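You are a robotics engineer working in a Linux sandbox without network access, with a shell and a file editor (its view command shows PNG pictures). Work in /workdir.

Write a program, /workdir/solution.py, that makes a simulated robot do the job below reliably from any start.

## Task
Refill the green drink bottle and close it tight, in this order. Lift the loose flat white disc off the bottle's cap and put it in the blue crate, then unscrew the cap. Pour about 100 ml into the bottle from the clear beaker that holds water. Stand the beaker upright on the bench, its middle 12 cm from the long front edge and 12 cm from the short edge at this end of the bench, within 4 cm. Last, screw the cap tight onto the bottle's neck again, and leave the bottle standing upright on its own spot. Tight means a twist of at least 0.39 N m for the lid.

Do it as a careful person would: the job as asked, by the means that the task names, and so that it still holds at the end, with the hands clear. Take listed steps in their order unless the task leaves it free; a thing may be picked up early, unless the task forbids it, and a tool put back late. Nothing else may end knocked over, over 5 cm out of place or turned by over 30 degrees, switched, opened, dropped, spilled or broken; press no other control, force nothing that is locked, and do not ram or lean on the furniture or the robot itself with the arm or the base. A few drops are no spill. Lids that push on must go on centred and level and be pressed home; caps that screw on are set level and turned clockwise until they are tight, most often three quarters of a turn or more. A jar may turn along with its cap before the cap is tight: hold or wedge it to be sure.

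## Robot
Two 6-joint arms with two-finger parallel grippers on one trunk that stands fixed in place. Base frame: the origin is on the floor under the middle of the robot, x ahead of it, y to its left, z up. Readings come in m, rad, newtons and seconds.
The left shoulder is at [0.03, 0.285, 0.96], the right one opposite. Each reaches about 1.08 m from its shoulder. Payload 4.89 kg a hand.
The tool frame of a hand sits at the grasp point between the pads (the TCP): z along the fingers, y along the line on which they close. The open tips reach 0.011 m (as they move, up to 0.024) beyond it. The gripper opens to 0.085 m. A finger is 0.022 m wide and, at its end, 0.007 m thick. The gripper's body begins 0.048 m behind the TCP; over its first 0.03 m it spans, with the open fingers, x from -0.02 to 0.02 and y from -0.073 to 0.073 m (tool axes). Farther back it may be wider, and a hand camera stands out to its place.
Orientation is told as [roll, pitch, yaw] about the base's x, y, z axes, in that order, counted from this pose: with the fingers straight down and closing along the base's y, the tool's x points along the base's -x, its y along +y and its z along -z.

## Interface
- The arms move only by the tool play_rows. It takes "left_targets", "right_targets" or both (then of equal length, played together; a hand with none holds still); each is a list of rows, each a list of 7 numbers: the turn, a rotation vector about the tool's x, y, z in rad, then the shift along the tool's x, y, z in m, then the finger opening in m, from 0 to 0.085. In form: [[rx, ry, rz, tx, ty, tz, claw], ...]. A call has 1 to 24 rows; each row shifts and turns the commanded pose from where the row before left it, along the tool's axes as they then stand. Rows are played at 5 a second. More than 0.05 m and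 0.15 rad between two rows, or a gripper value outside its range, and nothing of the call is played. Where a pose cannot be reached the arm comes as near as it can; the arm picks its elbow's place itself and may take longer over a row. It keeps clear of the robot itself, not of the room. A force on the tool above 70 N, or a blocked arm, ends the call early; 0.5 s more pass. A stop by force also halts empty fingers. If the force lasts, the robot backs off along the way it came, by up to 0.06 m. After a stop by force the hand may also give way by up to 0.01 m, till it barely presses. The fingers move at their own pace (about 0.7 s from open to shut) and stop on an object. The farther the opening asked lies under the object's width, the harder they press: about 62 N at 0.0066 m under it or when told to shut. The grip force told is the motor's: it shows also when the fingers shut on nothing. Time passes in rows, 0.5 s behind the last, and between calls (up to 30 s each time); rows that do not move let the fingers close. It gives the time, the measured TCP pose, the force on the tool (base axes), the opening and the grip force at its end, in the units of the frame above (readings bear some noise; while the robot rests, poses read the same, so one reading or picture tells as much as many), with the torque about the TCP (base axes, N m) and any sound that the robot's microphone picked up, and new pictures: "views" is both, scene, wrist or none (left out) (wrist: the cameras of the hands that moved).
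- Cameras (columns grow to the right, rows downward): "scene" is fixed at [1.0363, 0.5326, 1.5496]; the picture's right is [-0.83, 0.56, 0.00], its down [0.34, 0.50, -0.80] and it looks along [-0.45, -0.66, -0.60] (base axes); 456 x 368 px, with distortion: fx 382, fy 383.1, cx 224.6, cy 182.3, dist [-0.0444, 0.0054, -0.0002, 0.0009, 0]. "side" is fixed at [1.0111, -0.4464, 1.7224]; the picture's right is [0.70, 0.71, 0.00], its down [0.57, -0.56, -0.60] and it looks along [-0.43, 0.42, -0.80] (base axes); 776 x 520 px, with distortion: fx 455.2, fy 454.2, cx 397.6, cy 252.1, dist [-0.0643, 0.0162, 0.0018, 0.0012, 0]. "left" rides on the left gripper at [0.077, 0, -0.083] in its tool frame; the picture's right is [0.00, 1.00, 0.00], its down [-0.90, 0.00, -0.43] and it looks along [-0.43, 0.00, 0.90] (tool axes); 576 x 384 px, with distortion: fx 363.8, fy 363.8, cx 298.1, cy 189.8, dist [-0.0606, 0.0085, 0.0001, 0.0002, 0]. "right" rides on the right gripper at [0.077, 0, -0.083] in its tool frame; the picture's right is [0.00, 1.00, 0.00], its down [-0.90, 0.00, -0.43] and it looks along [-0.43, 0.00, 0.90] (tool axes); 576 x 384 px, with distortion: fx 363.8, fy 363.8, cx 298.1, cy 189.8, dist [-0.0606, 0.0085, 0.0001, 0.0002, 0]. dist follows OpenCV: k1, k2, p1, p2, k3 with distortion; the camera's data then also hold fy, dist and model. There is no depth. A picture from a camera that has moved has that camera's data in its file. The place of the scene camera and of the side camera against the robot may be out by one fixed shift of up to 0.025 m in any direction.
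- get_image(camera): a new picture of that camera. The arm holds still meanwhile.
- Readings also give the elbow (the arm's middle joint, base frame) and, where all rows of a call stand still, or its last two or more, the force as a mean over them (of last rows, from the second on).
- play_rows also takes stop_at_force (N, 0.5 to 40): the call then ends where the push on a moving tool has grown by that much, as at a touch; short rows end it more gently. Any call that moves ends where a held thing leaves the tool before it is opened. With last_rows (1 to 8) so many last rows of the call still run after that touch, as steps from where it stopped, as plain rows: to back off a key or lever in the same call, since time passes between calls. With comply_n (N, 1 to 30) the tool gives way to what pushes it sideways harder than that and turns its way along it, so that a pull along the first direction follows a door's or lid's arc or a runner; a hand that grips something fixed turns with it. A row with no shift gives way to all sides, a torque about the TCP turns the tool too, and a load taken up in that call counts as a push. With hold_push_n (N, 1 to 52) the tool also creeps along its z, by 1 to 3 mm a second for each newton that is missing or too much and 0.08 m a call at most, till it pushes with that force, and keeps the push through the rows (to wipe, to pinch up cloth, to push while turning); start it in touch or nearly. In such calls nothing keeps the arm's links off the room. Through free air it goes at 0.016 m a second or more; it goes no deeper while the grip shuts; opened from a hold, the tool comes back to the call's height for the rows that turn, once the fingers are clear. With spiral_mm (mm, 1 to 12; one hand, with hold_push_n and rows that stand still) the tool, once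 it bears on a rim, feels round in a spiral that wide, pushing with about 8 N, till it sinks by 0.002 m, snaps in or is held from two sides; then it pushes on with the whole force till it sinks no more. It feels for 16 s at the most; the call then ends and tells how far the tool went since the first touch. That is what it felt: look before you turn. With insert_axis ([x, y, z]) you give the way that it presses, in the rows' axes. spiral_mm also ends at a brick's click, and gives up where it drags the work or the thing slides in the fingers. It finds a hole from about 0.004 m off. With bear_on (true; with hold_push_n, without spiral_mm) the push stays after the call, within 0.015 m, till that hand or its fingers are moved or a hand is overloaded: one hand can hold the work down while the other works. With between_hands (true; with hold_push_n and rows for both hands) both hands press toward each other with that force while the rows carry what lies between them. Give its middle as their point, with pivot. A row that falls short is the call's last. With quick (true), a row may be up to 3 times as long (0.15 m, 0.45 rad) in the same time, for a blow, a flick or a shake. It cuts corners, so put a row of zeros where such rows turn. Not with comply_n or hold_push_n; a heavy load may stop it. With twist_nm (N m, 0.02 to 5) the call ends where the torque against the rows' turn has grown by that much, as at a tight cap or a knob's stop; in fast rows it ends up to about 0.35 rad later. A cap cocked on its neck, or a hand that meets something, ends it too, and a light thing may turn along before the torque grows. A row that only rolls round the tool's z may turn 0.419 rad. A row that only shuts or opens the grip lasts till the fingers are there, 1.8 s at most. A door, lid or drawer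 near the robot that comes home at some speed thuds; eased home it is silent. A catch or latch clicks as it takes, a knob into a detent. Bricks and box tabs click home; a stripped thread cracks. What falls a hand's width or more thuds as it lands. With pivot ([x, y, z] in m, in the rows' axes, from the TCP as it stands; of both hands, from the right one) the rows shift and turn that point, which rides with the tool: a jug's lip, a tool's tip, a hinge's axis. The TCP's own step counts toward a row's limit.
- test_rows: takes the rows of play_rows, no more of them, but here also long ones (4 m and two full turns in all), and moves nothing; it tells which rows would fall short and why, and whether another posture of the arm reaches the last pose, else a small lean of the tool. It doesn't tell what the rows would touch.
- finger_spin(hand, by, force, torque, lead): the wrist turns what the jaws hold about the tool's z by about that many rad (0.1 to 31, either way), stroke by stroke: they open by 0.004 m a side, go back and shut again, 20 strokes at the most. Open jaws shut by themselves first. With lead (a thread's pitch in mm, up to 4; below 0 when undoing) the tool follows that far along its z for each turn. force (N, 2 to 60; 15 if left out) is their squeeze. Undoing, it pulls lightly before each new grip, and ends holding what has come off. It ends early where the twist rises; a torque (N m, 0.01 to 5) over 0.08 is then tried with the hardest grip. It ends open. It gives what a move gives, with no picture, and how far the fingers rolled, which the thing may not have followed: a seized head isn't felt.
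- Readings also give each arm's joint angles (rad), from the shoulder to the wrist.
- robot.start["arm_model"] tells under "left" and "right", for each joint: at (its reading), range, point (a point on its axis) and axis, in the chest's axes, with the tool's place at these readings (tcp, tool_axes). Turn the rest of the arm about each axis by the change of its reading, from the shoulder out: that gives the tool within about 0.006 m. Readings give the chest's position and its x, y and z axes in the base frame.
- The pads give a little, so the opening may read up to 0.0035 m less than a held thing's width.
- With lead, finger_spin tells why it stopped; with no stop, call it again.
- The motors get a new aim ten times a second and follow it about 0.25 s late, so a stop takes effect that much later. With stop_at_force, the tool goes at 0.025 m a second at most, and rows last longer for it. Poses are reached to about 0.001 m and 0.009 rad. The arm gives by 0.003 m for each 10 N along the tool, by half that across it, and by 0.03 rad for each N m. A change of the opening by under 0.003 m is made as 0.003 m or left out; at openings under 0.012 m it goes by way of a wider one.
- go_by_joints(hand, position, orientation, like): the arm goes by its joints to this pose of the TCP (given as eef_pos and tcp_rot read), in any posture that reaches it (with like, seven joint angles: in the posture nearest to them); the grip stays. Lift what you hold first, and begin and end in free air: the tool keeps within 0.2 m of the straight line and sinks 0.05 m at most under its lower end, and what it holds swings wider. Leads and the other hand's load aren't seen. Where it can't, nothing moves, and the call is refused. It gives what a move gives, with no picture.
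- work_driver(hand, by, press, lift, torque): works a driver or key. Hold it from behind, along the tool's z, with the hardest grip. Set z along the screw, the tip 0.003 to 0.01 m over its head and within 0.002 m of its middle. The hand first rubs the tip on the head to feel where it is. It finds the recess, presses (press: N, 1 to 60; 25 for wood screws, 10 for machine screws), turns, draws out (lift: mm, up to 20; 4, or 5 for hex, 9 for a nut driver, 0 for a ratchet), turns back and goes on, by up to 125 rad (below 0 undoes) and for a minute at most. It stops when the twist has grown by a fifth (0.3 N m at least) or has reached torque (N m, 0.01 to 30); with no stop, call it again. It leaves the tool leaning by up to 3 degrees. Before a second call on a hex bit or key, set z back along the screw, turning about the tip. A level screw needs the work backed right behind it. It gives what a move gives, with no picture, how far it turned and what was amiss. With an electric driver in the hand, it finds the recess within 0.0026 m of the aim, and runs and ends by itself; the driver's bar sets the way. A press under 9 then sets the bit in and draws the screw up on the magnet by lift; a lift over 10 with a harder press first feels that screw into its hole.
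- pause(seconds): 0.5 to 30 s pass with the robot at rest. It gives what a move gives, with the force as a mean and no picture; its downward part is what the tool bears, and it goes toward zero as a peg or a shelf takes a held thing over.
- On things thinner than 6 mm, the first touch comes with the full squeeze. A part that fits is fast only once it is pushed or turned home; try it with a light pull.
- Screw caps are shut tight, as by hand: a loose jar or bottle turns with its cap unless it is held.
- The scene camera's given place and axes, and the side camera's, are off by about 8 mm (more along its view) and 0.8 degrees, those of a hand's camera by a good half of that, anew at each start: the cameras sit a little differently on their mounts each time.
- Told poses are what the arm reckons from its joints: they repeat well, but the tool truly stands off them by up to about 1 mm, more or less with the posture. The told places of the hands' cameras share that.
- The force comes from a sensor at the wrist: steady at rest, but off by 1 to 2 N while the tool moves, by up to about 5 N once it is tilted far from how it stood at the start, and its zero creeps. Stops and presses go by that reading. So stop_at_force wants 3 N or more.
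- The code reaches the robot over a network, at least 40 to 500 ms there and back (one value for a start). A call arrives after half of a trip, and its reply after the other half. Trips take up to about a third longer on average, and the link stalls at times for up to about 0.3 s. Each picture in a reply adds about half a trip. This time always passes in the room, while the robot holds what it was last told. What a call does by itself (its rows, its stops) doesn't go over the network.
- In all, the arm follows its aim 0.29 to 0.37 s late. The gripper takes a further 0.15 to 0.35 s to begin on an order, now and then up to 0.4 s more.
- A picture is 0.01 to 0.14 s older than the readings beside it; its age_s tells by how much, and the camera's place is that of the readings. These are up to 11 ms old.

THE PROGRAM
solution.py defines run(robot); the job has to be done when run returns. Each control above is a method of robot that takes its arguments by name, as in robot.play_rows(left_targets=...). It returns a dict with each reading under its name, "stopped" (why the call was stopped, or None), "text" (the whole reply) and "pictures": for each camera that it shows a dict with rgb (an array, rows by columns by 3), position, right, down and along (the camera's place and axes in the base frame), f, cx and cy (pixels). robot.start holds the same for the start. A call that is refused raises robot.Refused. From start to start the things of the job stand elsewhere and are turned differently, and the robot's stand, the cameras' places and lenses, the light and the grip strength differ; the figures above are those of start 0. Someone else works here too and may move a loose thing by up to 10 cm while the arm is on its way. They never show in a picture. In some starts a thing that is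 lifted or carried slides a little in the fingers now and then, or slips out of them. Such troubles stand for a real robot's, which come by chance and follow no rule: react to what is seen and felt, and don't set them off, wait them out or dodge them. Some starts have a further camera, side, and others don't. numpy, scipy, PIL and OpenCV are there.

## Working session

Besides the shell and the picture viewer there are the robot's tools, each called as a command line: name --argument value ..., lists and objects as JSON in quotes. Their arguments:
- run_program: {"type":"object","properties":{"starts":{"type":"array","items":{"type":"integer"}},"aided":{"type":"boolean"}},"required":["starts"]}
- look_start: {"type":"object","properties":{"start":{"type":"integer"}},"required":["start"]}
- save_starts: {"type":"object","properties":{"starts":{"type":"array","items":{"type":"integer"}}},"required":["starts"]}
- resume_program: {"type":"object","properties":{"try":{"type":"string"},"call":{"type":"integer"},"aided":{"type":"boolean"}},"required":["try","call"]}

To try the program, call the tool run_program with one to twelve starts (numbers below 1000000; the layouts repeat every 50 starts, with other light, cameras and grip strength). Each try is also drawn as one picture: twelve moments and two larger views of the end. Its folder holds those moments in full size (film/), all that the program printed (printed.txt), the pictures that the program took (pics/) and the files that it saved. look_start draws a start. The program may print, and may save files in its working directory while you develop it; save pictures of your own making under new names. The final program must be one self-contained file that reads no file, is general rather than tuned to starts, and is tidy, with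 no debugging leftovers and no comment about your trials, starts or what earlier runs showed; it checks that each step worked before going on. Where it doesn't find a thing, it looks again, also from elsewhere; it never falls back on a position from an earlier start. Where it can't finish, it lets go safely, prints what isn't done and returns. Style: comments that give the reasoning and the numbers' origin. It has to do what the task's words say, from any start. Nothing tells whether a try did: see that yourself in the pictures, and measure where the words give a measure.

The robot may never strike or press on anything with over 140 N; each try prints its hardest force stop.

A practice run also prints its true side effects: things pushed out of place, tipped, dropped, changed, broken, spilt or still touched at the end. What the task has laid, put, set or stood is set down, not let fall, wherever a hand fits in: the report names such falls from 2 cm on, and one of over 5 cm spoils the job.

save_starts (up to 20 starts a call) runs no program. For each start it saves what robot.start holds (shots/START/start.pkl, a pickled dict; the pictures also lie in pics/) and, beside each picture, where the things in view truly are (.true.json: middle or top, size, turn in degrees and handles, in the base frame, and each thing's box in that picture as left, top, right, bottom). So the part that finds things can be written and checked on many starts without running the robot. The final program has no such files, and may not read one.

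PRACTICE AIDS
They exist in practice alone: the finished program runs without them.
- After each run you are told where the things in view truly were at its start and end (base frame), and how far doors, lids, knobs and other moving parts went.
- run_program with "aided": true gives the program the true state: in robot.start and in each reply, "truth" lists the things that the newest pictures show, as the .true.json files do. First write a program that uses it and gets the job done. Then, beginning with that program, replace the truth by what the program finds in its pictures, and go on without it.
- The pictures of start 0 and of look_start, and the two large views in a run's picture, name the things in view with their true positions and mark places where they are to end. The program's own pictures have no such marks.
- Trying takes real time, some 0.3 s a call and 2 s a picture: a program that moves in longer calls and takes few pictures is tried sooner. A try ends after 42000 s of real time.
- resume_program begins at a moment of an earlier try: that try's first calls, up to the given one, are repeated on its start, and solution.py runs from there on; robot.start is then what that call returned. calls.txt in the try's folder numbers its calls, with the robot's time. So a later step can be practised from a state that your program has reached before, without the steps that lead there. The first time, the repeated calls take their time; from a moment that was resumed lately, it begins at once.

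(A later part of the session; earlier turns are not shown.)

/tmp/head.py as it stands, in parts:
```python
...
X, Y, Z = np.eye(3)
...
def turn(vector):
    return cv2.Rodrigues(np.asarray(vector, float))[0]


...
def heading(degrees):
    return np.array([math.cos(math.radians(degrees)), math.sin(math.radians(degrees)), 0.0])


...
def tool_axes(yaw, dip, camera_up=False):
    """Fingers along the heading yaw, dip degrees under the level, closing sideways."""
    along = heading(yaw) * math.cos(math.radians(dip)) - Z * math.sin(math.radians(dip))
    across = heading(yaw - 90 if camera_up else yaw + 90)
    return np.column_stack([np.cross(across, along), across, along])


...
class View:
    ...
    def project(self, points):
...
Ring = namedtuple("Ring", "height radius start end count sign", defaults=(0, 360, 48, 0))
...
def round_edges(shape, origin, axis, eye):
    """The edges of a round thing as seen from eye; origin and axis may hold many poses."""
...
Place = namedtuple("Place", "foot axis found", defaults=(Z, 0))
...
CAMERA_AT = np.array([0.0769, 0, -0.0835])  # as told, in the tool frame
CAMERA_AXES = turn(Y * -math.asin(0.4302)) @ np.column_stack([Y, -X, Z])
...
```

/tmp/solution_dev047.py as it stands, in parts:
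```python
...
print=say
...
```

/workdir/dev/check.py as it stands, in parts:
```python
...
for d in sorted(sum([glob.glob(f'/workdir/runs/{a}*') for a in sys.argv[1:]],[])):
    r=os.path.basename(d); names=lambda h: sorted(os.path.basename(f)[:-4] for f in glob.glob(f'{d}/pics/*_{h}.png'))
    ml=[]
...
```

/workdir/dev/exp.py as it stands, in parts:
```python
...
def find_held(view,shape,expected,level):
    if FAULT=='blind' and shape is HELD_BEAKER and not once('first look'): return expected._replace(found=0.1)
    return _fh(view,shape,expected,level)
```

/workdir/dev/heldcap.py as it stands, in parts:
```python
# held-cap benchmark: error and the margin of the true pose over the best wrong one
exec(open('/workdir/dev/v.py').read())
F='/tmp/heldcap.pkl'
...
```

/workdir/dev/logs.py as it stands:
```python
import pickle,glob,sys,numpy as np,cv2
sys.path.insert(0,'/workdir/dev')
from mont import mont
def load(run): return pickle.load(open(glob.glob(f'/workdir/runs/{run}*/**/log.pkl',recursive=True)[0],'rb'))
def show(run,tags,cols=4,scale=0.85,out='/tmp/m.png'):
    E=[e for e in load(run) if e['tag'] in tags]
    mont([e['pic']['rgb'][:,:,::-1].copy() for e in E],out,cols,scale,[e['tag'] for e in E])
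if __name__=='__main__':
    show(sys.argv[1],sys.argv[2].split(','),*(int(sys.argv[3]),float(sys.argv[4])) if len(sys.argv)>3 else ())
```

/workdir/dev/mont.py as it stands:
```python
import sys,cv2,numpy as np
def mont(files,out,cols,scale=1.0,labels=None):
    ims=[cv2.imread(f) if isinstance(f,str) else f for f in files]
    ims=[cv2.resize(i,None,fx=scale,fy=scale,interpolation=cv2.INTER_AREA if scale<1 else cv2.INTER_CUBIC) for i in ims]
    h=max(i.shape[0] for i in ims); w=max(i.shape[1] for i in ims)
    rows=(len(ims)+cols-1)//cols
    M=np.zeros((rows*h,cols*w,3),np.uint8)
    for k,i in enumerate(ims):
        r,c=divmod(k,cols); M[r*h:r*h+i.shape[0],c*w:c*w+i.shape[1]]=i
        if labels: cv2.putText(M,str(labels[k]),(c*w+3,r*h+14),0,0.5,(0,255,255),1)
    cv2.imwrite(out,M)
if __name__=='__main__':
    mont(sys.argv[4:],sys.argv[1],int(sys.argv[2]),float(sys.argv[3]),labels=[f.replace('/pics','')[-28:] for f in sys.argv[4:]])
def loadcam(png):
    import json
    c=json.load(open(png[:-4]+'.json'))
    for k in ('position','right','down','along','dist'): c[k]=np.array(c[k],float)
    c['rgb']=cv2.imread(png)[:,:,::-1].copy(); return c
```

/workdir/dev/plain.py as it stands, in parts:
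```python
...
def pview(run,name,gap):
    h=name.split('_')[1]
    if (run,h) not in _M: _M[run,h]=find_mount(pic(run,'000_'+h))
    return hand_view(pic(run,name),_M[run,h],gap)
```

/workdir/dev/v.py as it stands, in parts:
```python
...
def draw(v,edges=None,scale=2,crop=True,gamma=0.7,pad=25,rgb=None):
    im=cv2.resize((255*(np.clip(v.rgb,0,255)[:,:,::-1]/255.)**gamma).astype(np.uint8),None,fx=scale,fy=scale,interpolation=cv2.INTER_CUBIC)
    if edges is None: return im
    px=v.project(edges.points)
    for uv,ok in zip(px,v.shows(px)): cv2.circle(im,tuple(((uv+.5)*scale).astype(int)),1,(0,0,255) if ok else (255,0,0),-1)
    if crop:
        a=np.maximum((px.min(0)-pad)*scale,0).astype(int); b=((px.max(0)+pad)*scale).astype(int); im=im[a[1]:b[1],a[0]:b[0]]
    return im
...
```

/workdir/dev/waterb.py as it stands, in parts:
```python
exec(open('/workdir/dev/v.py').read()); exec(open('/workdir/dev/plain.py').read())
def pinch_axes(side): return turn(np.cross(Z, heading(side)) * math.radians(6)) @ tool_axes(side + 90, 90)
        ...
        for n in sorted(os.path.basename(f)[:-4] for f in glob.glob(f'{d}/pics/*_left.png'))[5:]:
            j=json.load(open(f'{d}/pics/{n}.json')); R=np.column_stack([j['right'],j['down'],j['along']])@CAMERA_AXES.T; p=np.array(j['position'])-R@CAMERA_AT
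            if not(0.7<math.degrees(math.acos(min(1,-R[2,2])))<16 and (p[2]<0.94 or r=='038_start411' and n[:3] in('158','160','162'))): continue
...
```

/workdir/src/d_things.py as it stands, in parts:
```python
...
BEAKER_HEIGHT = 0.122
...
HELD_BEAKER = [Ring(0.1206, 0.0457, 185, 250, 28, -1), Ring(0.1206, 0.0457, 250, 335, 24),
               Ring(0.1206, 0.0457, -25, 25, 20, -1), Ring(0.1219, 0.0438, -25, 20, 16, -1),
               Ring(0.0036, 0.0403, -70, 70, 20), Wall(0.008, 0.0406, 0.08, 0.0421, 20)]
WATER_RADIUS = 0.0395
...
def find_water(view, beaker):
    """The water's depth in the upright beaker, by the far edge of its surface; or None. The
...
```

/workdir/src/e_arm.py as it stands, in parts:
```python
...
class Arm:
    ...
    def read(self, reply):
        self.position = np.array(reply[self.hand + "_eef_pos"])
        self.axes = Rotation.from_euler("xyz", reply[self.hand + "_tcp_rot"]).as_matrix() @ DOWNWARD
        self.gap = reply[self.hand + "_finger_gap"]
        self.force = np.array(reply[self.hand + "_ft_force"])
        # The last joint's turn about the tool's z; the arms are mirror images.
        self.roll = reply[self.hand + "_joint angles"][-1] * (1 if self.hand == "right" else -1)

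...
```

```bash
cd /workdir && sed -n 900,1474p solution.py
```

```text
        self.left.move(*LEFT_REST)

    def locate_beaker(self):
        def find(view):
            middle = self.corner + [0.25, -0.25, 0]
            glass = find_standing(self.bare(view), GLASS, middle, 0.25, 0.75)
            self.glass = self.glass if glass is None else glass
            return find_standing(view, BEAKER, middle, 0.25, 0.6,
                                 taken=lambda feet: self.room(feet) < 0.03)

        self.beaker = look_for("beaker", self.left, self.above(self.left), find)

    def goal(self):
        """12 cm from both edges. A rail stands out 18 mm from the front edge; as either may be
        meant, the measure is taken from between them."""
        return self.corner + [0.12 - 0.009, -0.12, 0]

    def room(self, points):
        """How far points on the bench are from the crate and the empty glass."""
        to_glass = 1 if self.glass is None else np.linalg.norm(points - self.glass, axis=-1) - 0.04
        return np.minimum(self.crate.distance(points), to_glass)

    # ----- the disc

    def pick_disc(self):
        arm = self.right

        def find(view):
            ahead = at_height(view.position, BENCH) + 0.3 * X
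            covered = find_standing(view, COVERED_BOTTLE, ahead, 0.3, 0.6)
            if covered is not None:
                self.bottle = covered
                on_cap = find_standing(view, DISC, covered + CAP_TOP_LEVEL * Z, 0.03, 0.55)
                if on_cap is not None:
                    return on_cap
            if self.bottle is not None:  # it may have slipped and lie on the bench
                return find_standing(view, DISC, self.bottle - 0.1 * X, 0.3, 0.75)

        stations = [aiming(np.array([x, y, 0.9]), 10, 75, 0.45)
                    for x, y in ((0.84, -0.1), (0.76, -0.13), (0.86, 0), (0.86, -0.2))]
        foot = look_for("disc", arm, stations, find)
        # A slanted hand reaches the far bottle; on the bench the tips have to stay above the top.
        dip, short = (62, 0.003) if foot[2] > BENCH + 0.1 else (80, 0.0115)
        axes = tool_axes(22, dip)
        foot = close_in("disc", arm, DISC, foot,
                        lambda foot: (foot + 0.0055 * Z - short * axes[:, 2], axes),
                        [0.02 * Z - 0.1 * axes[:, 2], -0.04 * axes[:, 2]])
        arm.take("disc", foot, 0.071, (0.072, 0.079))  # 3 mm under its width: a light grip
        arm.move(arm.position + 0.05 * Z, step=0.015)
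        arm.rise(1.1)

    def lay_disc(self):
        """The hand goes into the free half, a little off its middle to leave the camera room."""
        arm = self.right
        along, across = self.crate.axes[:, 0], self.crate.axes[:, 1]
        along = along if along @ heading(30) > 0 else -along
        spot = self.crate.middle + 0.058 * across + 0.03 * along
        arm.move(at_height(spot, 1.1), tool_axes(bearing(along), 85), step=0.035)
        arm.move(at_height(spot, BENCH + 0.17), step=0.03)
        if not arm.feel(spot, 5) or arm.position[2] > BENCH + 0.04:
            raise Setback("the disc hasn't reached the crate's floor")
        arm.release(OPEN)
        arm.rise(1.05)

    def disc_to_crate(self):
        arm = self.right
        if arm.load is None:
            self.pick_disc()

        def crate_past_disc(view):
            disc = round_edges([Ring(-0.002, 0.04), Ring(0.013, 0.04)], arm.load_at(0),
                               arm.axes @ arm.held.axis, view.position)
            return find_crate(view.hide(disc.points), self.crate)

        def disc_in_crate(view):
            self.crate = find_crate(view, self.crate) or self.crate
            return find_standing(view, DISC, self.crate.middle + 0.004 * Z, 0.2, 0.6)

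        # The disc hides the far half of what the camera sees, so it aims beyond the crate.
        stations = [aiming(self.crate.middle + [x, y, 0], 0, 72, 0.7)
                    for x, y in ((0.18, 0), (0.22, -0.08), (0.14, 0.04))]
        self.crate = look_for("crate", arm, stations, crate_past_disc)
        self.lay_disc()
        if self.crate.distance(look_for("disc", arm, self.above(arm), disc_in_crate)) > 0:
            raise Setback("the disc lies beside the crate")

    # ----- the bottle

    def turn_wrist_over(self, station):
        """So the camera rides on top of the hand, clear of the crate, and sees the neck."""
        angles = Rotation.from_matrix(BOTTLE_AXES @ DOWNWARD).as_euler("xyz")
        for yaw, dip in ((0, 90), (35, 90), (35, 60), (15, 75)):
            self.right.move([0.6, -0.3, 1.2], tool_axes(yaw, dip))
            try:
                reply = self.robot.go_by_joints(hand="right", position=station.tolist(),
                                                orientation=angles.tolist(), like=WRIST_OVER)
            except self.robot.Refused:
                continue
            self.right.read(reply)
            return
        raise Failure("the right wrist finds no way to turn over")

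    def pick_bottle(self):
        arm, along = self.right, BOTTLE_AXES[:, 2]
        if arm.load is not None:
            return
        station, arm.opening = np.array([0.65, -0.25, 1.15]), OPEN
        if arm.axes[2, 0] < 0.5:
            self.turn_wrist_over(station)
        stations = [(station + shift, BOTTLE_AXES)
                    for shift in (0, [-0.04, 0.1, 0], [0.06, -0.06, -0.03], [-0.1, -0.05, 0])]
        foot = look_for("bottle", arm, stations,
                        lambda view: find_standing(view, BOTTLE, self.bottle, 0.25, 0.65))
        self.bottle = close_in("bottle", arm, BOTTLE, foot,
                               lambda foot: (foot + BOTTLE_GRIP * Z - 0.006 * along, BOTTLE_AXES),
                               [0.03 * Z - 0.13 * along, 0.01 * Z - 0.06 * along])
        arm.grip(0.065)
        # The thin wall gives; this opening presses with about 45 N, which the cap's twist needs.
        arm.take("bottle", self.bottle, 0.047, (0.05, 0.066))
        self.spot = self.bottle if self.spot is None else self.spot
        for lift in (0.08, 0.15):
            arm.rise(BENCH + BOTTLE_GRIP + lift, step=0.02)

    def parked(self):
        return self.right.position[1] < RIGHT_REST[1] + 0.03

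    def present_bottle(self, lean=0):
        """Brings the bottle's mouth to its place, leaning by so many degrees; gives that place."""
        arm, tip = self.right, leaning(lean)
        if arm.load is None:
            self.regrip_bottle()
            raise Setback("the bottle had to be picked up again")

        def pose():
            return arm.carrying(BOTTLE_HEIGHT, MOUTH, tip @ BOTTLE_AXES, tip @ Z)

        if self.parked():
            position, axes = pose()
            arm.move(position + BY_MOUTH, axes, step=0.03, swing=0.08)
        arm.settle(pose, self.shape, BOTTLE_GRIP, step=0.025, swing=0.06)
        # The hand's camera stands 62 mm from the bottle's axis. At 50 mm the beaker's rim would
        # graze it; at 85 mm the bottle is about to leave the pads.
        if not 0.05 < np.linalg.norm(np.cross(CAMERA_AT - arm.held.foot, arm.held.axis)) < 0.085:
            self.regrip_bottle()
            raise Setback("the bottle had slid in the fingers")
        return arm.load_at(BOTTLE_HEIGHT)

    def regrip_bottle(self, meanwhile=lambda: None):
        """Stands the bottle on its spot and takes it anew."""
        self.park_bottle()
        self.left.move(LEFT_REST[0], step=0.025)
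        repeat(self.stand_bottle, self.right)
        meanwhile()
        repeat(self.pick_bottle, self.right)
        self.park_bottle()

    def park_bottle(self):
        """Out of the left hand's way."""
        if not self.parked():
            self.right.move(self.right.position + BY_MOUTH, step=0.025)
            self.right.move(RIGHT_REST, BOTTLE_AXES, step=0.03, swing=0.08)

    def stand_bottle(self):
        arm, along = self.right, BOTTLE_AXES[:, 2]
        self.pick_bottle()

        def over(foot, lift):
            return arm.carrying(0, foot + lift * Z, BOTTLE_AXES)

        def in_reach():
            """If the bottle has slid towards the palm, a far spot is just out of reach. It is
            then stood a little short of it, and taken anew if that is too far off."""
            feet = [self.spot - draw * X for draw in (0, 0.008, 0.016, 0.024)]
            return next((foot for foot in feet if arm.reaches(over(foot, 0.035), over(foot, 0))),
                        feet[-1])

        for lift in (0.15, 0.08):
            arm.move_near(*over(self.spot, lift), step=0.03, swing=0.08)
        arm.settle(lambda: over(in_reach(), 0.035), self.shape, BOTTLE_GRIP, step=0.025)
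        set_down(arm, in_reach(), BOTTLE_AXES, 4, OPEN)
        arm.move(arm.position - 0.06 * along + 0.01 * Z, step=0.015)
        stations = [(self.spot + height * Z - back * along, BOTTLE_AXES)
                    for height, back in ((0.19, 0.14), (0.25, 0.22))]
        self.bottle = look_for("upright bottle", arm, stations,
                               lambda view: find_standing(view, BOTTLE, self.spot, 0.08, 0.6))
        arm.move(*stations[-1])
        if np.linalg.norm(self.bottle - self.spot) > 0.014:
            raise Setback("the bottle stands beside its spot")

    # ----- the cap

    def turn_cap(self, pace, twist):
        """A stroke along the thread with a fresh grip, by pace rad a row, clockwise. True if it
        has ended early, at this twist."""
        arm = self.left
        arm.release(AROUND_CAP)
        arm.place(self.seat + CAP_GRIP * Z, cap_axes(np.sign(pace)), step=0.01)
        arm.take("cap", self.seat, 0.02, CAP_WIDTHS)
        arm.load, self.shape = None, HELD_SHUT_BOTTLE  # it is no load while it is on its thread
        self.seat = self.seat - 24 * pace * THREAD_LEAD * Z
        return arm.play([[0, 0, pace, 0, 0, pace * THREAD_LEAD, arm.opening]] * 24, twist_nm=twist)

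    def draw_cap_off(self):
        """Lifts the gripped cap in short steps; false if the thread holds it back. It is then
        lowered again, since a cap that is let go half way up may wedge."""
        arm, step = self.left, 0.007 * Z  # on the thread, that pulls with about 10 N
        # A grip off the cap's axis leaves the hands pushing sideways, which would feel like a hold.
        arm.move(arm.position + ARMS_GIVE * at_height(arm.force, 0))
        for steps in (1, 2, 3):
            arm.move(arm.position + step)
            if arm.force[2] < -5:
                arm.move(arm.position - steps * step)
                return False
        return True

    def unscrew(self):
        arm = self.left
        mouth = self.present_bottle()
        lift = cap_lift(self.right.look(), self.right.held, 0.62)  # above zero at a second attempt
        if lift is None and self.shape is HELD_OPEN_BOTTLE:
            return  # it is off already
        seat = mouth + (CAP_SEAT - BOTTLE_HEIGHT + (lift or 0)) * Z
        arm.opening = AROUND_CAP
        stations = [(seat + 0.075 * Z, cap_axes(way)) for way in (-1, 0, 1)]
        self.seat = look_for("cap", arm, stations,
                             lambda view: find_standing(view, CAP_TOP, seat, 0.008, 0.6))
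        arm.place(self.seat + 0.045 * Z, cap_axes(-1))
        if arm.feel(self.seat + CAP_GRIP * Z):
            raise Setback("the fingers have landed on the cap")
        for stroke in range(7):
            if self.turn_cap(-CAP_STROKE / 24, twist=1.1):  # shut by hand, it yields at 0.75 N m
                raise Setback("the cap is jammed")
            if stroke >= 2 and self.draw_cap_off():  # from three quarters of a turn on
                arm.load, self.shape = "cap", HELD_OPEN_BOTTLE
                arm.move(arm.position + 0.04 * Z, step=0.012)
                return
        raise Setback("the cap hasn't come off")

    def roomiest(self, spot, beakers):
        """The most room that a hand on the bench top at spot can have, and its axes for that."""
        def room(axes):
            outline = spot + HAND_OUTLINE @ axes.T
            to_beakers = np.linalg.norm(outline[:, None] - beakers, axis=-1) - LIP_RADIUS
            return min(to_beakers.min(), self.room(outline).min())

        axes = max((tool_axes(yaw, 90) for yaw in (30, 0, 60, -30, 90, -60, 120)), key=room)
        return room(axes), axes

    def lay_cap(self):
        """On the bench's bare front part, out of the way of the beaker and of its goal."""
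        arm, beakers = self.left, [self.beaker, self.goal()]
        self.park_bottle()
        if arm.load is None and not self.pick_cap():
            return  # it has fallen close to the beaker, which will be gone when it is needed

        def room(spot):  # a cap may roll, so it keeps three times as far from the bench's edges
            to_edge = min(spot[0] - self.corner[0], self.corner[1] - spot[1])
            return min(self.roomiest(spot, beakers)[0], to_edge / 3)

        spots = self.corner + [0.2, -0.2, 0] + grid([0.16, 0.16, 0], [0.02, 0.02, 0])
        spot = max(spots[np.linalg.norm(spots - LEFT_SHOULDER, axis=1) < LEFT_REACH], key=room)
        axes = self.roomiest(spot, beakers)[1]
        arm.move(at_height(spot, 1.08), axes, step=0.035)
        arm.settle(lambda: arm.carrying(0, spot + 0.06 * Z, axes), HELD_CAP, CAP_HEIGHT / 2,
                   step=0.035)
        set_down(arm, spot, axes, 4, AROUND_CAP)
        self.cap = spot
        arm.rise(1.0)

    def locate_cap(self):
        """Its foot, where it was laid or has fallen."""
        arm, middle = self.left, self.corner + [0.25, -0.25, 0]
        stations = self.above(arm)
        searches = [(CAP, middle, 0.25, 0.8), (UPTURNED_CAP, middle, 0.25, 0.7)]
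        if self.cap is not None:  # in some light it is as bright as the bench and shows less
            searches.insert(0, (CAP, self.cap, 0.01, 0.55))
            stations.insert(0, (at_height(self.cap, 1.05),
                                self.roomiest(self.cap, [self.beaker])[1]))

        def find(view):
            feet = (find_standing(self.bare(view), *search) for search in searches)
            return next((foot for foot in feet if foot is not None), None)

        return look_for("cap", arm, stations, find)

    def pick_cap(self):
        """False if the hand has no room where the cap lies."""
        arm, shape = self.left, CAP
        self.park_bottle()
        arm.rise(1.05)
        arm.opening = AROUND_CAP
        foot = self.locate_cap()
        room, axes = self.roomiest(foot, [self.beaker])
        if room < 0:
            return False
        if self.cap is None:  # it has fallen; only from near by does its inner wall show
            arm.move(foot + 0.18 * Z, axes, step=0.035)
            if find_standing(arm.look(), UPTURNED_CAP, foot, 0.02, 0.75) is not None:
                shape = UPTURNED_CAP
        foot = close_in("cap", arm, shape, foot, lambda foot: (foot + CAP_GRIP * Z, axes),
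                        [0.16 * Z, 0.05 * Z])
        self.cap = None
        arm.take("cap", foot, 0.02, CAP_WIDTHS)
        arm.move(arm.position + 0.2 * Z, step=0.03)
        if shape is UPTURNED_CAP:
            self.regrip_bottle(meanwhile=self.turn_cap_over)
        return True

    def turn_cap_over(self):
        """The right hand takes the cap from the side, between the left fingers, rolls it over and
        hands it back."""
        left, right = self.left, self.right
        level, along = tool_axes(BOTTLE_YAW, 0, camera_up=True), heading(BOTTLE_YAW)
        position, axes = left.carrying(CAP_HEIGHT / 2, MOUTH, tool_axes(BOTTLE_YAW - 90, 90))

        def hand_over(giver, taker, start, end):
            taker.place(*start)
            if taker.feel(end):
                raise Failure("the hands have touched while passing the cap")
            taker.take("cap", MOUTH - CAP_HEIGHT / 2 * Z, 0.02, CAP_WIDTHS)
            giver.release(AROUND_CAP)
            giver.move(giver.position - 0.1 * giver.axes[:, 2], step=0.02)

        right.opening = AROUND_CAP
        right.move(RIGHT_REST, level)
        left.place(position, axes, step=0.03)
        # The right fingertips pass the cap's middle by 1 cm.
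        hand_over(left, right, (MOUTH - 0.08 * along, level), MOUTH - 0.012 * along)
        right.move(axes=level @ turn(3.0 * Z))  # up to the wrist's stop; the rest is made up later
        hand_over(right, left, (position + 0.04 * Z, axes), position)
        left.move(LEFT_REST[0], step=0.025)
        right.move(axes=level)

    def seat_cap(self):
        """Sets the cap level on the neck; it slips 10 mm over it before the threads meet."""
        arm, axes = self.left, cap_axes(1)
        if arm.load is None and not self.pick_cap():
            raise Failure("there is no room for the hand where the cap lies")
        if self.parked():
            arm.move(MOUTH + [0.06, 0.08, 0.05], cap_axes(0), step=0.035)
        else:
            arm.rise(MOUTH[2] + 0.08)
        arm.move(MOUTH + 0.08 * Z, axes)
        mouth = self.present_bottle()
        arm.settle(lambda: arm.carrying(0, mouth + 0.012 * Z, axes), HELD_CAP, CAP_HEIGHT / 2,
                   step=0.015)
        arm.place(*arm.carrying(0, mouth + 0.004 * Z, axes))

        def over_neck():
            return (mouth - arm.load_at(0))[2] > 0.006

        arm.feel(arm.position - 0.02 * Z, 4)
        if not over_neck():
            arm.play(arm.rows([(arm.position, arm.axes)] * 4), hold_push_n=8, spiral_mm=4)
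        if not over_neck():
            raise Setback("the cap hasn't slipped over the neck")
        # The first stroke starts the thread, under a light push and about the cap's own axis.
        # A cap that binds so early is cocked, and is turned back.
        foot, axes = arm.load_at(0), arm.axes

        def turned(angles):
            return arm.rows([arm.carrying(0, foot, turn(-angle * Z) @ axes) for angle in angles])

        if arm.play(turned(np.linspace(0, CAP_STROKE, 15)[1:]), hold_push_n=6, twist_nm=0.2):
            arm.play(turned(np.linspace(turn_vector(axes @ arm.axes.T)[2], -0.1, 16)[1:]))
            raise Setback("the cap binds on the neck")
        self.seat = arm.load_at(0) + 0.002 * Z  # the arms spring back by that much
        arm.release(AROUND_CAP)

    def close_bottle(self):
        """The twist grows by 1.6 N m for each rad once the cap bears, and a quick stroke stops
        0.1 rad late. So a slow one follows, up to a twist well over the 0.39 N m asked for."""
        arm = self.left
        if self.shape is HELD_OPEN_BOTTLE:
            self.seat_cap()
        is_tight = any(self.turn_cap(CAP_STROKE / 24, twist=0.35)
                       and self.turn_cap(0.02, twist=0.65) for _ in range(6))
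        arm.grip(AROUND_CAP)
        arm.move(arm.position + 0.06 * Z)
        arm.move(*LEFT_REST)
        # The fingers have just felt the cap, so fewer of its edges will do.
        lift = cap_lift(self.right.measure(self.shape, BOTTLE_GRIP), self.right.held, 0.45)
        if not is_tight or lift is None or lift > 0.002:
            self.unscrew()
            raise Setback("the cap didn't sit tight")

    # ----- the beaker

    def pinch_side(self, foot):
        """The side nearest to the pouring one at which the hand has room and reach."""
        for side in sorted(range(-170, 11, 15), key=lambda side: abs(side - PINCH_SIDE)):
            position, axes = pinch(foot, side)
            if self.room(foot + 0.06 * heading(side)) > 0.035 and self.left.reaches(
                    (position + 0.14 * Z, axes), (position, axes)):
                return side
        raise Failure("there is no room for the hand at the beaker's rim")

    def pick_beaker(self):
        """The beaker is as wide as the gripper opens, so it is pinched by its wall."""
        arm = self.left
        self.park_bottle()
        arm.opening = OPEN
        self.locate_beaker()
        side = self.pinch_side(self.beaker)
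        arm.opening = AROUND_WALL
        self.beaker = close_in("beaker", arm, BEAKER, self.beaker, lambda foot: pinch(foot, side),
                               [0.13 * Z, 0.05 * Z], least=0.45)  # in some light the rim is faint
        arm.grip(0.012)
        arm.take("beaker", self.beaker, 0, (0.003, 0.011))
        missing = self.gauge()
        if missing > 15:  # 3 mm of the level, more than a reading is off by
            print(f"Not as asked: about {missing:.0f} ml have been spilt.")
        arm.rise(BENCH + BEAKER_HEIGHT + 0.135, step=0.015)

    def gauge(self):
        """Reads the water's level in the held, upright beaker; gives the ml by which it is lower
        than expected."""
        arm, expected = self.left, self.water
        for _ in range(4):
            view = arm.measure(HELD_BEAKER, PINCH_LEVEL)
            depth = find_water(view, Place(arm.load_at(0), arm.axes @ arm.held.axis))
            if depth is not None:
                self.water = 1e6 * math.pi * WATER_RADIUS ** 2 * (depth - BEAKER_FLOOR)
                return 0 if expected is None else expected - self.water
            arm.move(arm.position + 0.03 * Z, step=0.01)  # for another background
        if not self.poured:
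            raise Failure("the water isn't seen in the beaker")
        print("The water's level isn't seen, so the amount poured is known from the tilt alone.")
        return 0

    def tilted(self, tilt, lip):
        """The left hand's pose with the beaker at this tilt and its rim's lowest point at lip."""
        tip, side = leaning(-tilt), heading(PINCH_SIDE)
        return self.left.carrying(BEAKER_HEIGHT, lip + LIP_RADIUS * tip @ side,
                                  tip @ pinch_axes(PINCH_SIDE), tip @ Z)

    def over_mouth(self, mouth, tilt, above=0):
        """The pouring pose at this tilt; the wall stays clear of the neck's near rim."""
        angle = math.radians(tilt + POUR_LEAN)
        height = (NECK_RADIUS + LIP_BEYOND) / math.tan(angle)
        lip = (max(height, LIP_HEIGHT) + above) * Z - LIP_BEYOND * heading(PINCH_SIDE)
        return self.tilted(tilt, mouth + leaning(POUR_LEAN) @ lip)

    def hangs_low(self):
        """The beaker's foot is 12 cm from the TCP; 1 cm farther, the pads are about to lose it."""
        return self.left.held.foot[2] > 0.131

    def ready_beaker(self, pose, **pace):
        self.left.settle(pose, HELD_BEAKER, PINCH_LEVEL, **pace)
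        if self.hangs_low():
            raise Setback("the beaker has slid in the fingers")

    def stroke(self, mouth, amount):
        """Pours about so many ml in one go."""
        arm = self.left
        first, last = tilt_for(self.water), tilt_for(self.water - amount)
        ready = first - 6
        self.ready_beaker(lambda: self.over_mouth(mouth, ready - 3, 0.009), step=0.008, swing=0.05)
        arm.place(*self.over_mouth(mouth, ready), step=0.006, swing=0.04)
        flow = np.linspace(first + POUR_HEAD, last + POUR_LAG, 1 + round(amount / POUR_RATE))
        # A quick turn back cuts the stream; the lip stays over the mouth for the last drops.
        back = np.maximum(flow[-1] - np.array([8, 16, 22]), ready)
        self.water, self.poured = self.water - amount, self.poured + amount
        arm.play(arm.rows([self.over_mouth(mouth, tilt)
                           for tilt in [(ready + flow[0]) / 2, *flow, *back]]))

    def pour_once(self, amount):
        """The beaker comes first and waits beside the mouth's place, then the bottle."""
        arm, side = self.left, heading(PINCH_SIDE)
        beside = MOUTH + 0.09 * side - 0.08 * Z
        arm.rise(BENCH + BEAKER_HEIGHT + 0.135, step=0.015)
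        arm.move(*self.tilted(0, beside), step=0.025, swing=0.1)
        self.ready_beaker(lambda: self.tilted(25, MOUTH + 0.07 * side + 0.025 * Z),
                          step=0.02, swing=0.06)
        mouth = self.present_bottle(POUR_LEAN)
        arm.move(*self.tilted(32, mouth + 0.02 * side + 0.04 * Z), step=0.012, swing=0.05)
        self.stroke(mouth, amount)
        arm.move(*self.tilted(32, mouth + 0.02 * side + 0.045 * Z), step=0.012, swing=0.06)
        arm.move(*self.tilted(25, mouth + 0.07 * side + 0.03 * Z), step=0.015, swing=0.06)
        self.park_bottle()
        arm.move(*self.tilted(0, beside), step=0.02, swing=0.06)

    def pour(self):
        """A small stroke would dribble, so there is another only if a quarter is missing."""
        for _ in range(3):
            if self.left.load is None:
                self.pick_beaker()
            else:
                self.hold_over_goal()
                self.poured += self.gauge() if self.poured else 0
            if self.poured > 1.25 * AMOUNT:
                print(f"Not as asked: {self.poured:.0f} ml have been poured.")
            if self.poured > 0.75 * AMOUNT:
                return
            if self.hangs_low():
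                self.stand_beaker()
                self.pick_beaker()
            self.pour_once(AMOUNT - self.poured)
        raise Failure("too little water has gone into the bottle")

    def hold_over_goal(self):
        """Brings the beaker upright just above its goal; gives the hand's axes for that."""
        arm, goal = self.left, self.goal()
        self.park_bottle()
        axes = pinch_axes(self.pinch_side(goal))
        if np.linalg.norm((arm.load_at(0) - goal)[:2]) > 0.01:
            arm.move(*arm.carrying(0, goal + 0.15 * Z, axes), step=0.025, swing=0.1)
        arm.settle(lambda: arm.carrying(0, goal + 0.035 * Z, axes), HELD_BEAKER, PINCH_LEVEL,
                   step=0.025)
        return axes

    def stand_beaker(self):
        arm, goal = self.left, self.goal()
        if arm.load is None:
            self.pick_beaker()
        axes = self.hold_over_goal()
        set_down(arm, goal, axes, 3, AROUND_WALL)
        arm.move(arm.position + 0.06 * Z, step=0.02)
        stood = find_standing(arm.look(), BEAKER, goal, 0.02, 0.45)
        if stood is None:
            raise Setback("the beaker isn't seen upright at its goal")
        self.beaker = stood

    # ----- all of it

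    def steps(self):
        """What is to be done, in order: its words, and the parts with the arm that does each."""
        left, right = self.left, self.right
        return [("put the disc in the crate", [(self.survey, left), (self.disc_to_crate, right)]),
                ("unscrew the cap", [(self.pick_bottle, right), (self.unscrew, left)]),
                ("lay the cap aside", [(self.lay_cap, left)]),
                ("pour the water", [(self.pour, left)]),
                ("stand the beaker at its goal", [(self.stand_beaker, left)]),
                ("screw the cap tight", [(self.close_bottle, left)]),
                ("stand the bottle on its spot", [(self.stand_bottle, right)])]

    def put_down(self, arm):
        """Sets the load down at its place; by feel alone if that fails just above the place."""
        ways = {"disc": self.lay_disc, "bottle": self.stand_bottle, "cap": self.lay_cap,
                "beaker": self.stand_beaker}
        try:
            ways[arm.load]()
        except Failure:
            is_low = arm.load is not None and arm.load_at(0)[2] < BENCH + 0.12
            if not (is_low and arm.feel(arm.position - 0.14 * Z, 4)):
                raise
            arm.release(arm.gap + 0.006)
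            back_off(arm)

    def let_go(self):
        """After a failure: each hand sets its load down where that is safe, and draws back."""
        for arm in (self.left, self.right):
            try:
                back_off(arm)
                if arm.load is not None:
                    self.put_down(arm)
                if arm is self.left:
                    arm.rise(1.1)
                    arm.move(*LEFT_REST)
            except (Failure, self.robot.Refused) as failure:
                print(f"While letting go: {failure}.")


def run(robot):
    job = Job(robot)
    to_do = job.steps()
    try:
        while to_do:
            for step, arm in to_do[0][1]:
                repeat(step, arm)
            to_do.pop(0)
    except (Failure, robot.Refused) as failure:
        print(f"Stopped: {failure}.")
        print("Not done: " + "; ".join(words for words, _ in to_do) + ".")
        job.let_go()
```

```bash
cd /workdir && cat dev/v.py dev/plain.py build.sh; ls dev src; sed -n 150,260p runs/063_start609/calls.txt | tr '\n' ';'
```

```text
import sys,pickle,glob,os,time; sys.path.insert(0,'/workdir/dev')
for f in sorted(glob.glob('/workdir/src/[a-d]_*.py')): exec(compile(open(f).read(),f,'exec'))
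from mont import mont
from logs import load
np.set_printoptions(precision=2,suppress=True,linewidth=200)
RUNS=['017_start19','017_start33','017_start44']+[f'018_start{k}' for k in (0,1,2,3,4,5,6,7,8,9,10,12)]
def loadrun(r):
    return pickle.load(open(glob.glob(f'/workdir/runs/{r}/**/log.pkl',recursive=True)[0],'rb'))
_C={}
def run_data(r):
    if r not in _C:
        L=loadrun(r); f=f'/tmp/mount_{r}.pkl'
        if not os.path.exists(f): pickle.dump({e['cam']:find_mount(e['pic']) for e in L if e['tag']=='start' and e['cam'] in('left','right')},open(f,'wb'))
        _C[r]=L,pickle.load(open(f,'rb'))
    return _C[r]
SIZES={'plastic lid':0.074,'lid':0.038}
def tr(e,name):
    for t in e['truth']:
        if t['name']==name and abs(t['size'][0]-SIZES.get(name,t['size'][0]))<0.002: return t
def views(tags,cam=None,runs=None):
    for r in runs or RUNS:
        L,M=run_data(r)
        for e in L:
            if e['tag'] in tags.split(',') and e['cam'] in M and cam in (None,e['cam']):
                e['run']=r; yield e,hand_view(e['pic'],M[e['cam']],e['gap'])
def draw(v,edges=None,scale=2,crop=True,gamma=0.7,pad=25,rgb=None):
    im=cv2.resize((255*(np.clip(v.rgb,0,255)[:,:,::-1]/255.)**gamma).astype(np.uint8),None,fx=scale,fy=scale,interpolation=cv2.INTER_CUBIC)
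    if edges is None: return im
    px=v.project(edges.points)
    for uv,ok in zip(px,v.shows(px)): cv2.circle(im,tuple(((uv+.5)*scale).astype(int)),1,(0,0,255) if ok else (255,0,0),-1)
    if crop:
        a=np.maximum((px.min(0)-pad)*scale,0).astype(int); b=((px.max(0)+pad)*scale).astype(int); im=im[a[1]:b[1],a[0]:b[0]]
    return im
def ringmap(items,h0,h1,r1,px=0.00025,r0=0.0):
    H=np.arange(h1,h0,-px); Rr=np.arange(r0,r1,px); out=np.zeros((len(H),len(Rr),3))
    for v,o,ax in items:
        for c,arcs in enumerate([[(-40,40)],[(60,120),(-120,-60)],[(140,220)]]):
            e=round_edges([Ring(0,1,a,b,12//len(arcs)) for a,b in arcs],o,ax,v.position); sp=e.points-o
            P=o+H[:,None,None,None]*ax+Rr[None,:,None,None]*sp
            p,n=v.trace(Edges(P,e.tangents,None)); p=p.reshape(len(H),-1,2); n=n.reshape(len(H),-1,2)
            s=sum(sample(v.slopes(1)[k],p)*n[...,k,None] for k in (0,1))
            s=np.clip(np.sqrt((s**2).mean(-1))/0.06,0,1)*v.shows(p); out[:,:,c]+=s.reshape(len(H),len(Rr),-1).mean(-1)
    im=(255*np.clip(out/len(items),0,1)**1.5).astype(np.uint8)[:,:,::-1].copy(); im=cv2.resize(im,None,fx=2,fy=2)
    for h in np.arange(math.ceil(h0*100)/100,h1,0.01):
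        y=int((h1-h)/px*2); im[y,::4]=255; cv2.putText(im,f'{h*1000:.0f}',(0,y-2),0,0.35,(255,255,255))
    for r in np.arange(0.01,r1,0.01): im[::4,max(0,int((r-r0)/px*2))]=255
    return im
def tune(shape,items,spread,rounds=4,prior=0.001,verbose=True):
    """items: (view, foot, axis); refines ring sizes with poses held near the truth"""
    shape=list(shape); Q=[np.zeros(5) for _ in items]; S0=list(shape)
    def frame(ax):
        a=unit(np.cross(ax,[.3,.5,.1])); return np.column_stack([a,np.cross(ax,a),ax])
    def ed(sh,it,q):
        v,o,ax=it[:3]; F=frame(ax); lv=it[3] if len(it)>3 else 0; a=unit(ax+F[:,:2]@q[3:]); return round_edges(sh,o+lv*ax+F@q[:3]-lv*a,a,v.position)
    def upd(p,d): return p._replace(height=p.height+d[0],radius=p.radius+d[1]) if isinstance(p,Ring) else p._replace(low_radius=p.low_radius+d[0],high_radius=p.high_radius+d[1])
    D=np.zeros((len(shape),2))
    for k,it in enumerate(items):
        F=frame(it[2]); P=find_round(it[0],shape,it[1]+it[3]*it[2],[.002]*3+[.0]*2,[.001]*3+[.015]*2,spread,F,it[3]); Q[k]=np.r_[F.T@(P.foot+it[3]*(P.axis-it[2])-it[1]),(F.T@P.axis)[:2]]
    for rd in range(rounds):
        Q=[fit(lambda q:(it[0],ed(shape,it,q)),q,spread,(3,2) if rd==0 else (2,))[0] for it,q in zip(items,Q)]
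        M=[nearest_edges(it[0],ed(shape,it,q),4 if rd==0 else 2) for it,q in zip(items,Q)]
        Qc=np.array(Q)-np.median(Q,0); k=0; rep=[]
        for j,p in enumerate(S0):
            n=p.count*(1 if isinstance(p,Ring) else 2); sl=slice(k,k+n); k+=n
            def r(d,QQ=Qc): return np.array([((it[0].project(ed([upd(p,d)],it,q).points)-m[0][sl])*m[1][sl]).sum(1) for it,q,m in zip(items,QQ,M)])
            W=np.array([m[2][sl] for m in M]); sh=np.array([it[0].shows(m[0][sl]) for it,m in zip(items,M)])
            if rd<rounds-1: D[j]=least_squares(lambda d:np.r_[(r(d)*W).ravel()/.4/math.sqrt(len(items)),d/prior],D[j],loss='soft_l1',x_scale=1e-3).x; shape[j]=upd(p,D[j])
            else:
                R=r(D[j],Q); hit=(abs(R)<1)&(W>.2); per=hit.sum(1)/np.maximum(sh.sum(1),1)
                print('  ',type(p).__name__,np.round([x*1000 for x in shape[j][:2 if isinstance(p,Ring) else 4]],1),shape[j][2 if isinstance(p,Ring) else 4:],'shown %.2f hit %.2f (min %.2f) w %.2f'%(sh.mean(),hit.sum()/max(sh.sum(),1),per.min(),W.sum()/max(sh.sum(),1)),''.join(str(min(9,int(10*x))) for x in hit.mean(0)))
        if rd<rounds-1: Q=list(Qc)
    print('  pose sd',np.std(Q,0)*1000,'max',np.abs(Q).max(0)*1000)
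    return [draw(it[0],ed(shape,it,q)) for it,q in zip(items,Q)]
def items(tags,name,dz,cam=None,level=0,maxtilt=1): return [(v,np.array(tr(e,name)['centre'])-dz*Z,Z,level) for e,v in views(tags,cam) if tr(e,name) and tr(e,name)['tilt']<maxtilt]
def shots(cam,n=50):
    import json
    for s in range(n):
        st=pickle.load(open(f'/workdir/shots/{s}/start.pkl','rb')); p=st['pictures'][cam]; T=[]
        for f in glob.glob(f'/workdir/shots/{s}/**/*.true.json',recursive=True):
            j=json.load(open(f)); T+=j['things'] if isinstance(j,dict) else j
        yield dict(truth=T,run=s),hand_view(p,find_mount(p),0.085)
# pictures of a run without hooks
import json
def pic(run,name):
    p=json.load(open(f'/workdir/runs/{run}/pics/{name}.json')); p['rgb']=cv2.imread(f'/workdir/runs/{run}/pics/{name}.png')[:,:,::-1].copy(); return p
_M={}
def pview(run,name,gap):
    h=name.split('_')[1]
    if (run,h) not in _M: _M[run,h]=find_mount(pic(run,'000_'+h))
    return hand_view(pic(run,name),_M[run,h],gap)
#!/bin/sh
# ./build.sh            the final program;   ./build.sh dev   with the development hooks
cd /workdir; cat src/*.py > solution.py
if [ "$1" = dev ]; then cat dev/hooks.py dev/exp.py >> solution.py; rm -rf /tmp/expids; mkdir -m 777 /tmp/expids; fi
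python3 -c "import ast;ast.parse(open('/workdir/solution.py').read())"
dev:
base.py
check.py
collect.py
drops.py
ends.py
exp.py
exp_faults.py
exp_faults2.py
exp_none.py
farb.py
fing2.py
fingerfit.py
heldb.py
heldbottle.py
heldcap.py
hooks.py
lipview.py
lipview2.py
logs.py
margins.py
mont.py
obs.py
plain.py
pourx.py
solution_038.py
solution_060.py
solution_063.py
solution_v1.py
solution_v3.py
stress.py
sub.py
trace.py
turn.py
v.py
water.pkl
waterb.py
xarm.py

src:
a_geometry.py
b_edges.py
c_camera.py
d_things.py
e_arm.py
f_pour.py
g_job.py
150 261.4 s play_rows;151 261.5 s get_image;152 264.4 s play_rows;153 265.3 s play_rows;154 265.4 s get_image;155 266.7 s play_rows;156 267.7 s play_rows;157 269.7 s play_rows;158 273.2 s play_rows;159 274.7 s play_rows;160 275.9 s play_rows;161 279.6 s play_rows;162 281.5 s play_rows;163 287.2 s play_rows;164 288.8 s play_rows;165 292.3 s play_rows;166 294.1 s play_rows;167 298.3 s play_rows;168 300.0 s play_rows;169 302.8 s play_rows;170 304.5 s play_rows;171 308.4 s play_rows;172 309.9 s play_rows;173 311.3 s play_rows;174 314.4 s play_rows;175 314.5 s get_image;176 315.8 s test_rows;177 319.8 s play_rows;178 319.9 s test_rows;179 321.6 s play_rows;180 321.8 s test_rows;181 323.1 s play_rows;182 323.2 s get_image;183 324.6 s test_rows;184 324.7 s test_rows;185 325.6 s play_rows;186 326.5 s play_rows;187 328.6 s play_rows;188 330.2 s play_rows;189 331.7 s play_rows;190 333.8 s play_rows;191 335.6 s play_rows;192 335.7 s get_image;193 337.6 s play_rows;
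```

```bash
cd /workdir && cat > dev/levels.py <<'EOF'
# python3 dev/levels.py 063_start609 ... : the level readings of a run, drawn
exec(open('/workdir/dev/v.py').read()); exec(open('/workdir/dev/plain.py').read())
def pinch_axes(side): return turn(np.cross(Z, heading(side)) * math.radians(6)) @ tool_axes(side + 90, 90)
A=pinch_axes(0); EXPECT=Place(-(0.0412*X+(BEAKER_HEIGHT-0.006)*Z)@A,Z@A)
rows=[]
for r in sys.argv[1:]:
    d='/workdir/runs/'+r; names=lambda h: sorted(os.path.basename(f)[:-4] for f in glob.glob(f'{d}/pics/*_{h}.png'))
    ims=[]
    for n in names('left')[1:]:
        j=json.load(open(f'{d}/pics/{n}.json')); R=np.column_stack([j['right'],j['down'],j['along']])@CAMERA_AXES.T; p=np.array(j['position'])-R@CAMERA_AT
        v=pview(r,n,0.006); 
        tilt=math.degrees(math.acos(min(1,-R[2,2])))
        if tilt<0.7: continue
        h=find_held(v,HELD_BEAKER,EXPECT,0.11)
        if h.found<0.3: continue
        P=Place(p+R@h.foot,R@h.axis)
        w=find_water(v,P) if tilt<16 else None
        print(r,n,'tcp',p.round(3),'tool tilt %.1f'%tilt,'held foot',(h.foot*1000).round(1),'axis',h.axis.round(3),'found %.2f'%h.found,'beaker tilt %.1f'%math.degrees(math.acos(P.axis[2])),'ml',w and round(1e6*math.pi*WATER_RADIUS**2*(w-0.004)),flush=True)
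        if w is not None:
            im=draw(v,None,scale=1,gamma=0.7); im2=im.copy()
            e=round_edges([Ring(0,WATER_RADIUS,100,260,14,1)],P.foot+w*P.axis,Z,v.position)
            for uv in v.project(e.points): cv2.circle(im,tuple((uv+.5).astype(int)),1,(0,0,255),-1)
            cv2.putText(im,f'{r[9:]} {n} {1e6*math.pi*WATER_RADIUS**2*(w-0.004):.0f}',(3,16),0,.6,(0,255,255),2); ims.append(im)
    rows.append(np.hstack([ims[0],ims[1],ims[-1]]))
cv2.imwrite('/tmp/levels.png',np.vstack(rows))
EOF
python3 dev/levels.py 063_start609 063_start616 063_start611
```

```text
063_start609 116_left tcp [ 0.65 -0.04  1.02] tool tilt 6.2 held foot [  8.8  25.4 116.9] axis [-0.05  0.15 -0.99] found 0.41 beaker tilt 3.8 ml None
063_start609 118_left tcp [ 0.65 -0.04  0.95] tool tilt 6.1 held foot [-29.    3.7 150.2] axis [ 0.26  0.27 -0.93] found 0.43 beaker tilt 17.9 ml None
063_start609 124_left tcp [ 0.65 -0.04  0.89] tool tilt 5.7 held foot [ -2.9  30.5 113. ] axis [ 0.04  0.09 -0.99] found 0.58 beaker tilt 2.5 ml 236
063_start609 129_left tcp [ 0.68 -0.02  1.21] tool tilt 18.8 held foot [  0.5  29.7 117.8] axis [ 0.    0.1  -0.99] found 0.84 beaker tilt 24.6 ml None
063_start609 132_left tcp [ 0.68 -0.02  1.21] tool tilt 19.4 held foot [  0.4  29.7 117.8] axis [ 0.    0.1  -0.99] found 0.83 beaker tilt 25.2 ml None
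063_start609 139_left tcp [0.62 0.05 1.23] tool tilt 44.0 held foot [  0.5  29.7 117.7] axis [ 0.    0.1  -0.99] found 0.79 beaker tilt 49.8 ml None
063_start609 153_left tcp [0.65 0.12 0.93] tool tilt 5.8 held foot [  0.5  30.1 117.7] axis [-0.    0.09 -1.  ] found 0.79 beaker tilt 0.9 ml 163
063_start609 154_left tcp [0.65 0.12 0.93] tool tilt 5.8 held foot [  0.6  30.2 117.7] axis [-0.    0.09 -1.  ] found 0.77 beaker tilt 0.8 ml 162
063_start609 157_left tcp [0.65 0.12 0.93] tool tilt 5.6 held foot [  0.5  30.2 117.7] axis [-0.    0.09 -1.  ] found 0.75 beaker tilt 0.9 ml 160
063_start609 163_left tcp [0.65 0.12 0.95] tool tilt 5.0 held foot [  3.4  28.6 117.9] axis [-0.01  0.11 -0.99] found 0.39 beaker tilt 1.5 ml 319
063_start616 130_left tcp [0.69 0.28 0.94] tool tilt 6.2 held foot [  2.2  26.5 133.8] axis [ 0.07  0.1  -0.99] found 0.39 beaker tilt 4.3 ml 168
063_start616 136_left tcp [0.69 0.28 0.89] tool tilt 5.8 held foot [ -1.3  29.9 117.6] axis [ 0.01  0.1  -0.99] found 0.81 beaker tilt 0.6 ml 307
063_start616 143_left tcp [ 0.68 -0.02  1.2 ] tool tilt 19.7 held foot [  0.8  28.9 118.2] axis [-0.    0.11 -0.99] found 0.83 beaker tilt 25.8 ml None
063_start616 151_left tcp [0.62 0.05 1.23] tool tilt 39.4 held foot [ -0.2  30.6 112.8] axis [ 0.01  0.09 -1.  ] found 0.87 beaker tilt 44.6 ml None
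063_start616 153_left tcp [0.63 0.05 1.23] tool tilt 40.6 held foot [ -0.3  30.8 113.1] axis [ 0.01  0.09 -1.  ] found 0.85 beaker tilt 45.7 ml None
063_start616 166_left tcp [0.6  0.21 0.92] tool tilt 5.1 held foot [ -0.6  34.5 115.2] axis [-0.02  0.07 -1.  ] found 0.53 beaker tilt 1.8 ml 238
063_start616 169_left tcp [0.6  0.22 0.92] tool tilt 2.8 held foot [ -0.6  34.2 115.5] axis [-0.02  0.07 -1.  ] found 0.56 beaker tilt 2.1 ml 238
063_start616 170_left tcp [0.6  0.22 0.92] tool tilt 2.8 held foot [ -0.6  34.4 115.3] axis [-0.02  0.07 -1.  ] found 0.56 beaker tilt 2.0 ml 236
063_start616 173_left tcp [0.6  0.22 0.92] tool tilt 3.2 held foot [ -0.7  34.5 112.6] axis [-0.01  0.07 -1.  ] found 0.71 beaker tilt 1.3 ml 226
063_start616 181_left tcp [0.6  0.22 0.94] tool tilt 3.1 held foot [-29.1   8.7 146.4] axis [ 0.26  0.24 -0.94] found 0.45 beaker tilt 18.4 ml None
063_start616 204_left tcp [0.58 0.1  1.18] tool tilt 0.9 held foot [-14.    2.8 137.2] axis [ 0.05  0.32 -0.95] found 0.43 beaker tilt 17.9 ml None
063_start611 070_left tcp [0.58 0.1  1.21] tool tilt 0.8 held foot [-18.1 -13.6 155.3] axis [ 0.07  0.41 -0.91] found 0.32 beaker tilt 24.9 ml None
063_start611 121_left tcp [0.69 0.24 0.94] tool tilt 5.9 held foot [  5.1  27.6 124.8] axis [ 0.09  0.1  -0.99] found 0.37 beaker tilt 5.3 ml None
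063_start611 127_left tcp [0.69 0.24 0.89] tool tilt 6.1 held foot [ -1.4  29.4 118.2] axis [ 0.01  0.1  -0.99] found 0.85 beaker tilt 0.3 ml 310
063_start611 136_left tcp [ 0.68 -0.02  1.21] tool tilt 19.5 held foot [ -1.2  29.4 118.2] axis [ 0.01  0.1  -0.99] found 0.83 beaker tilt 25.3 ml None
063_start611 144_left tcp [0.62 0.05 1.23] tool tilt 39.2 held foot [ -1.1  29.3 118.1] axis [ 0.01  0.1  -0.99] found 0.82 beaker tilt 45.1 ml None
063_start611 157_left tcp [0.65 0.17 0.93] tool tilt 5.6 held foot [ -1.3  29.5 118.1] axis [ 0.01  0.1  -0.99] found 0.82 beaker tilt 0.6 ml 210
063_start611 158_left tcp [0.65 0.17 0.93] tool tilt 5.6 held foot [ -1.3  29.5 118.1] axis [ 0.01  0.1  -0.99] found 0.84 beaker tilt 0.3 ml 210
063_start611 162_left tcp [0.65 0.17 0.93] tool tilt 5.7 held foot [ -1.4  29.5 118.2] axis [ 0.01  0.1  -0.99] found 0.83 beaker tilt 0.4 ml 210
063_start611 170_left tcp [0.65 0.17 0.95] tool tilt 5.6 held foot [  2.   27.3 113.1] axis [-0.    0.12 -0.99] found 0.54 beaker tilt 1.4 ml 297
063_start611 193_left tcp [0.58 0.1  1.19] tool tilt 0.7 held foot [ -2.4  14.2 125.5] axis [-0.05  0.24 -0.97] found 0.38 beaker tilt 14.5 ml None
063_start611 195_left tcp [0.58 0.1  1.19] tool tilt 1.1 held foot [ -0.8  14.3 129.7] axis [-0.07  0.24 -0.97] found 0.40 beaker tilt 13.3 ml None
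```

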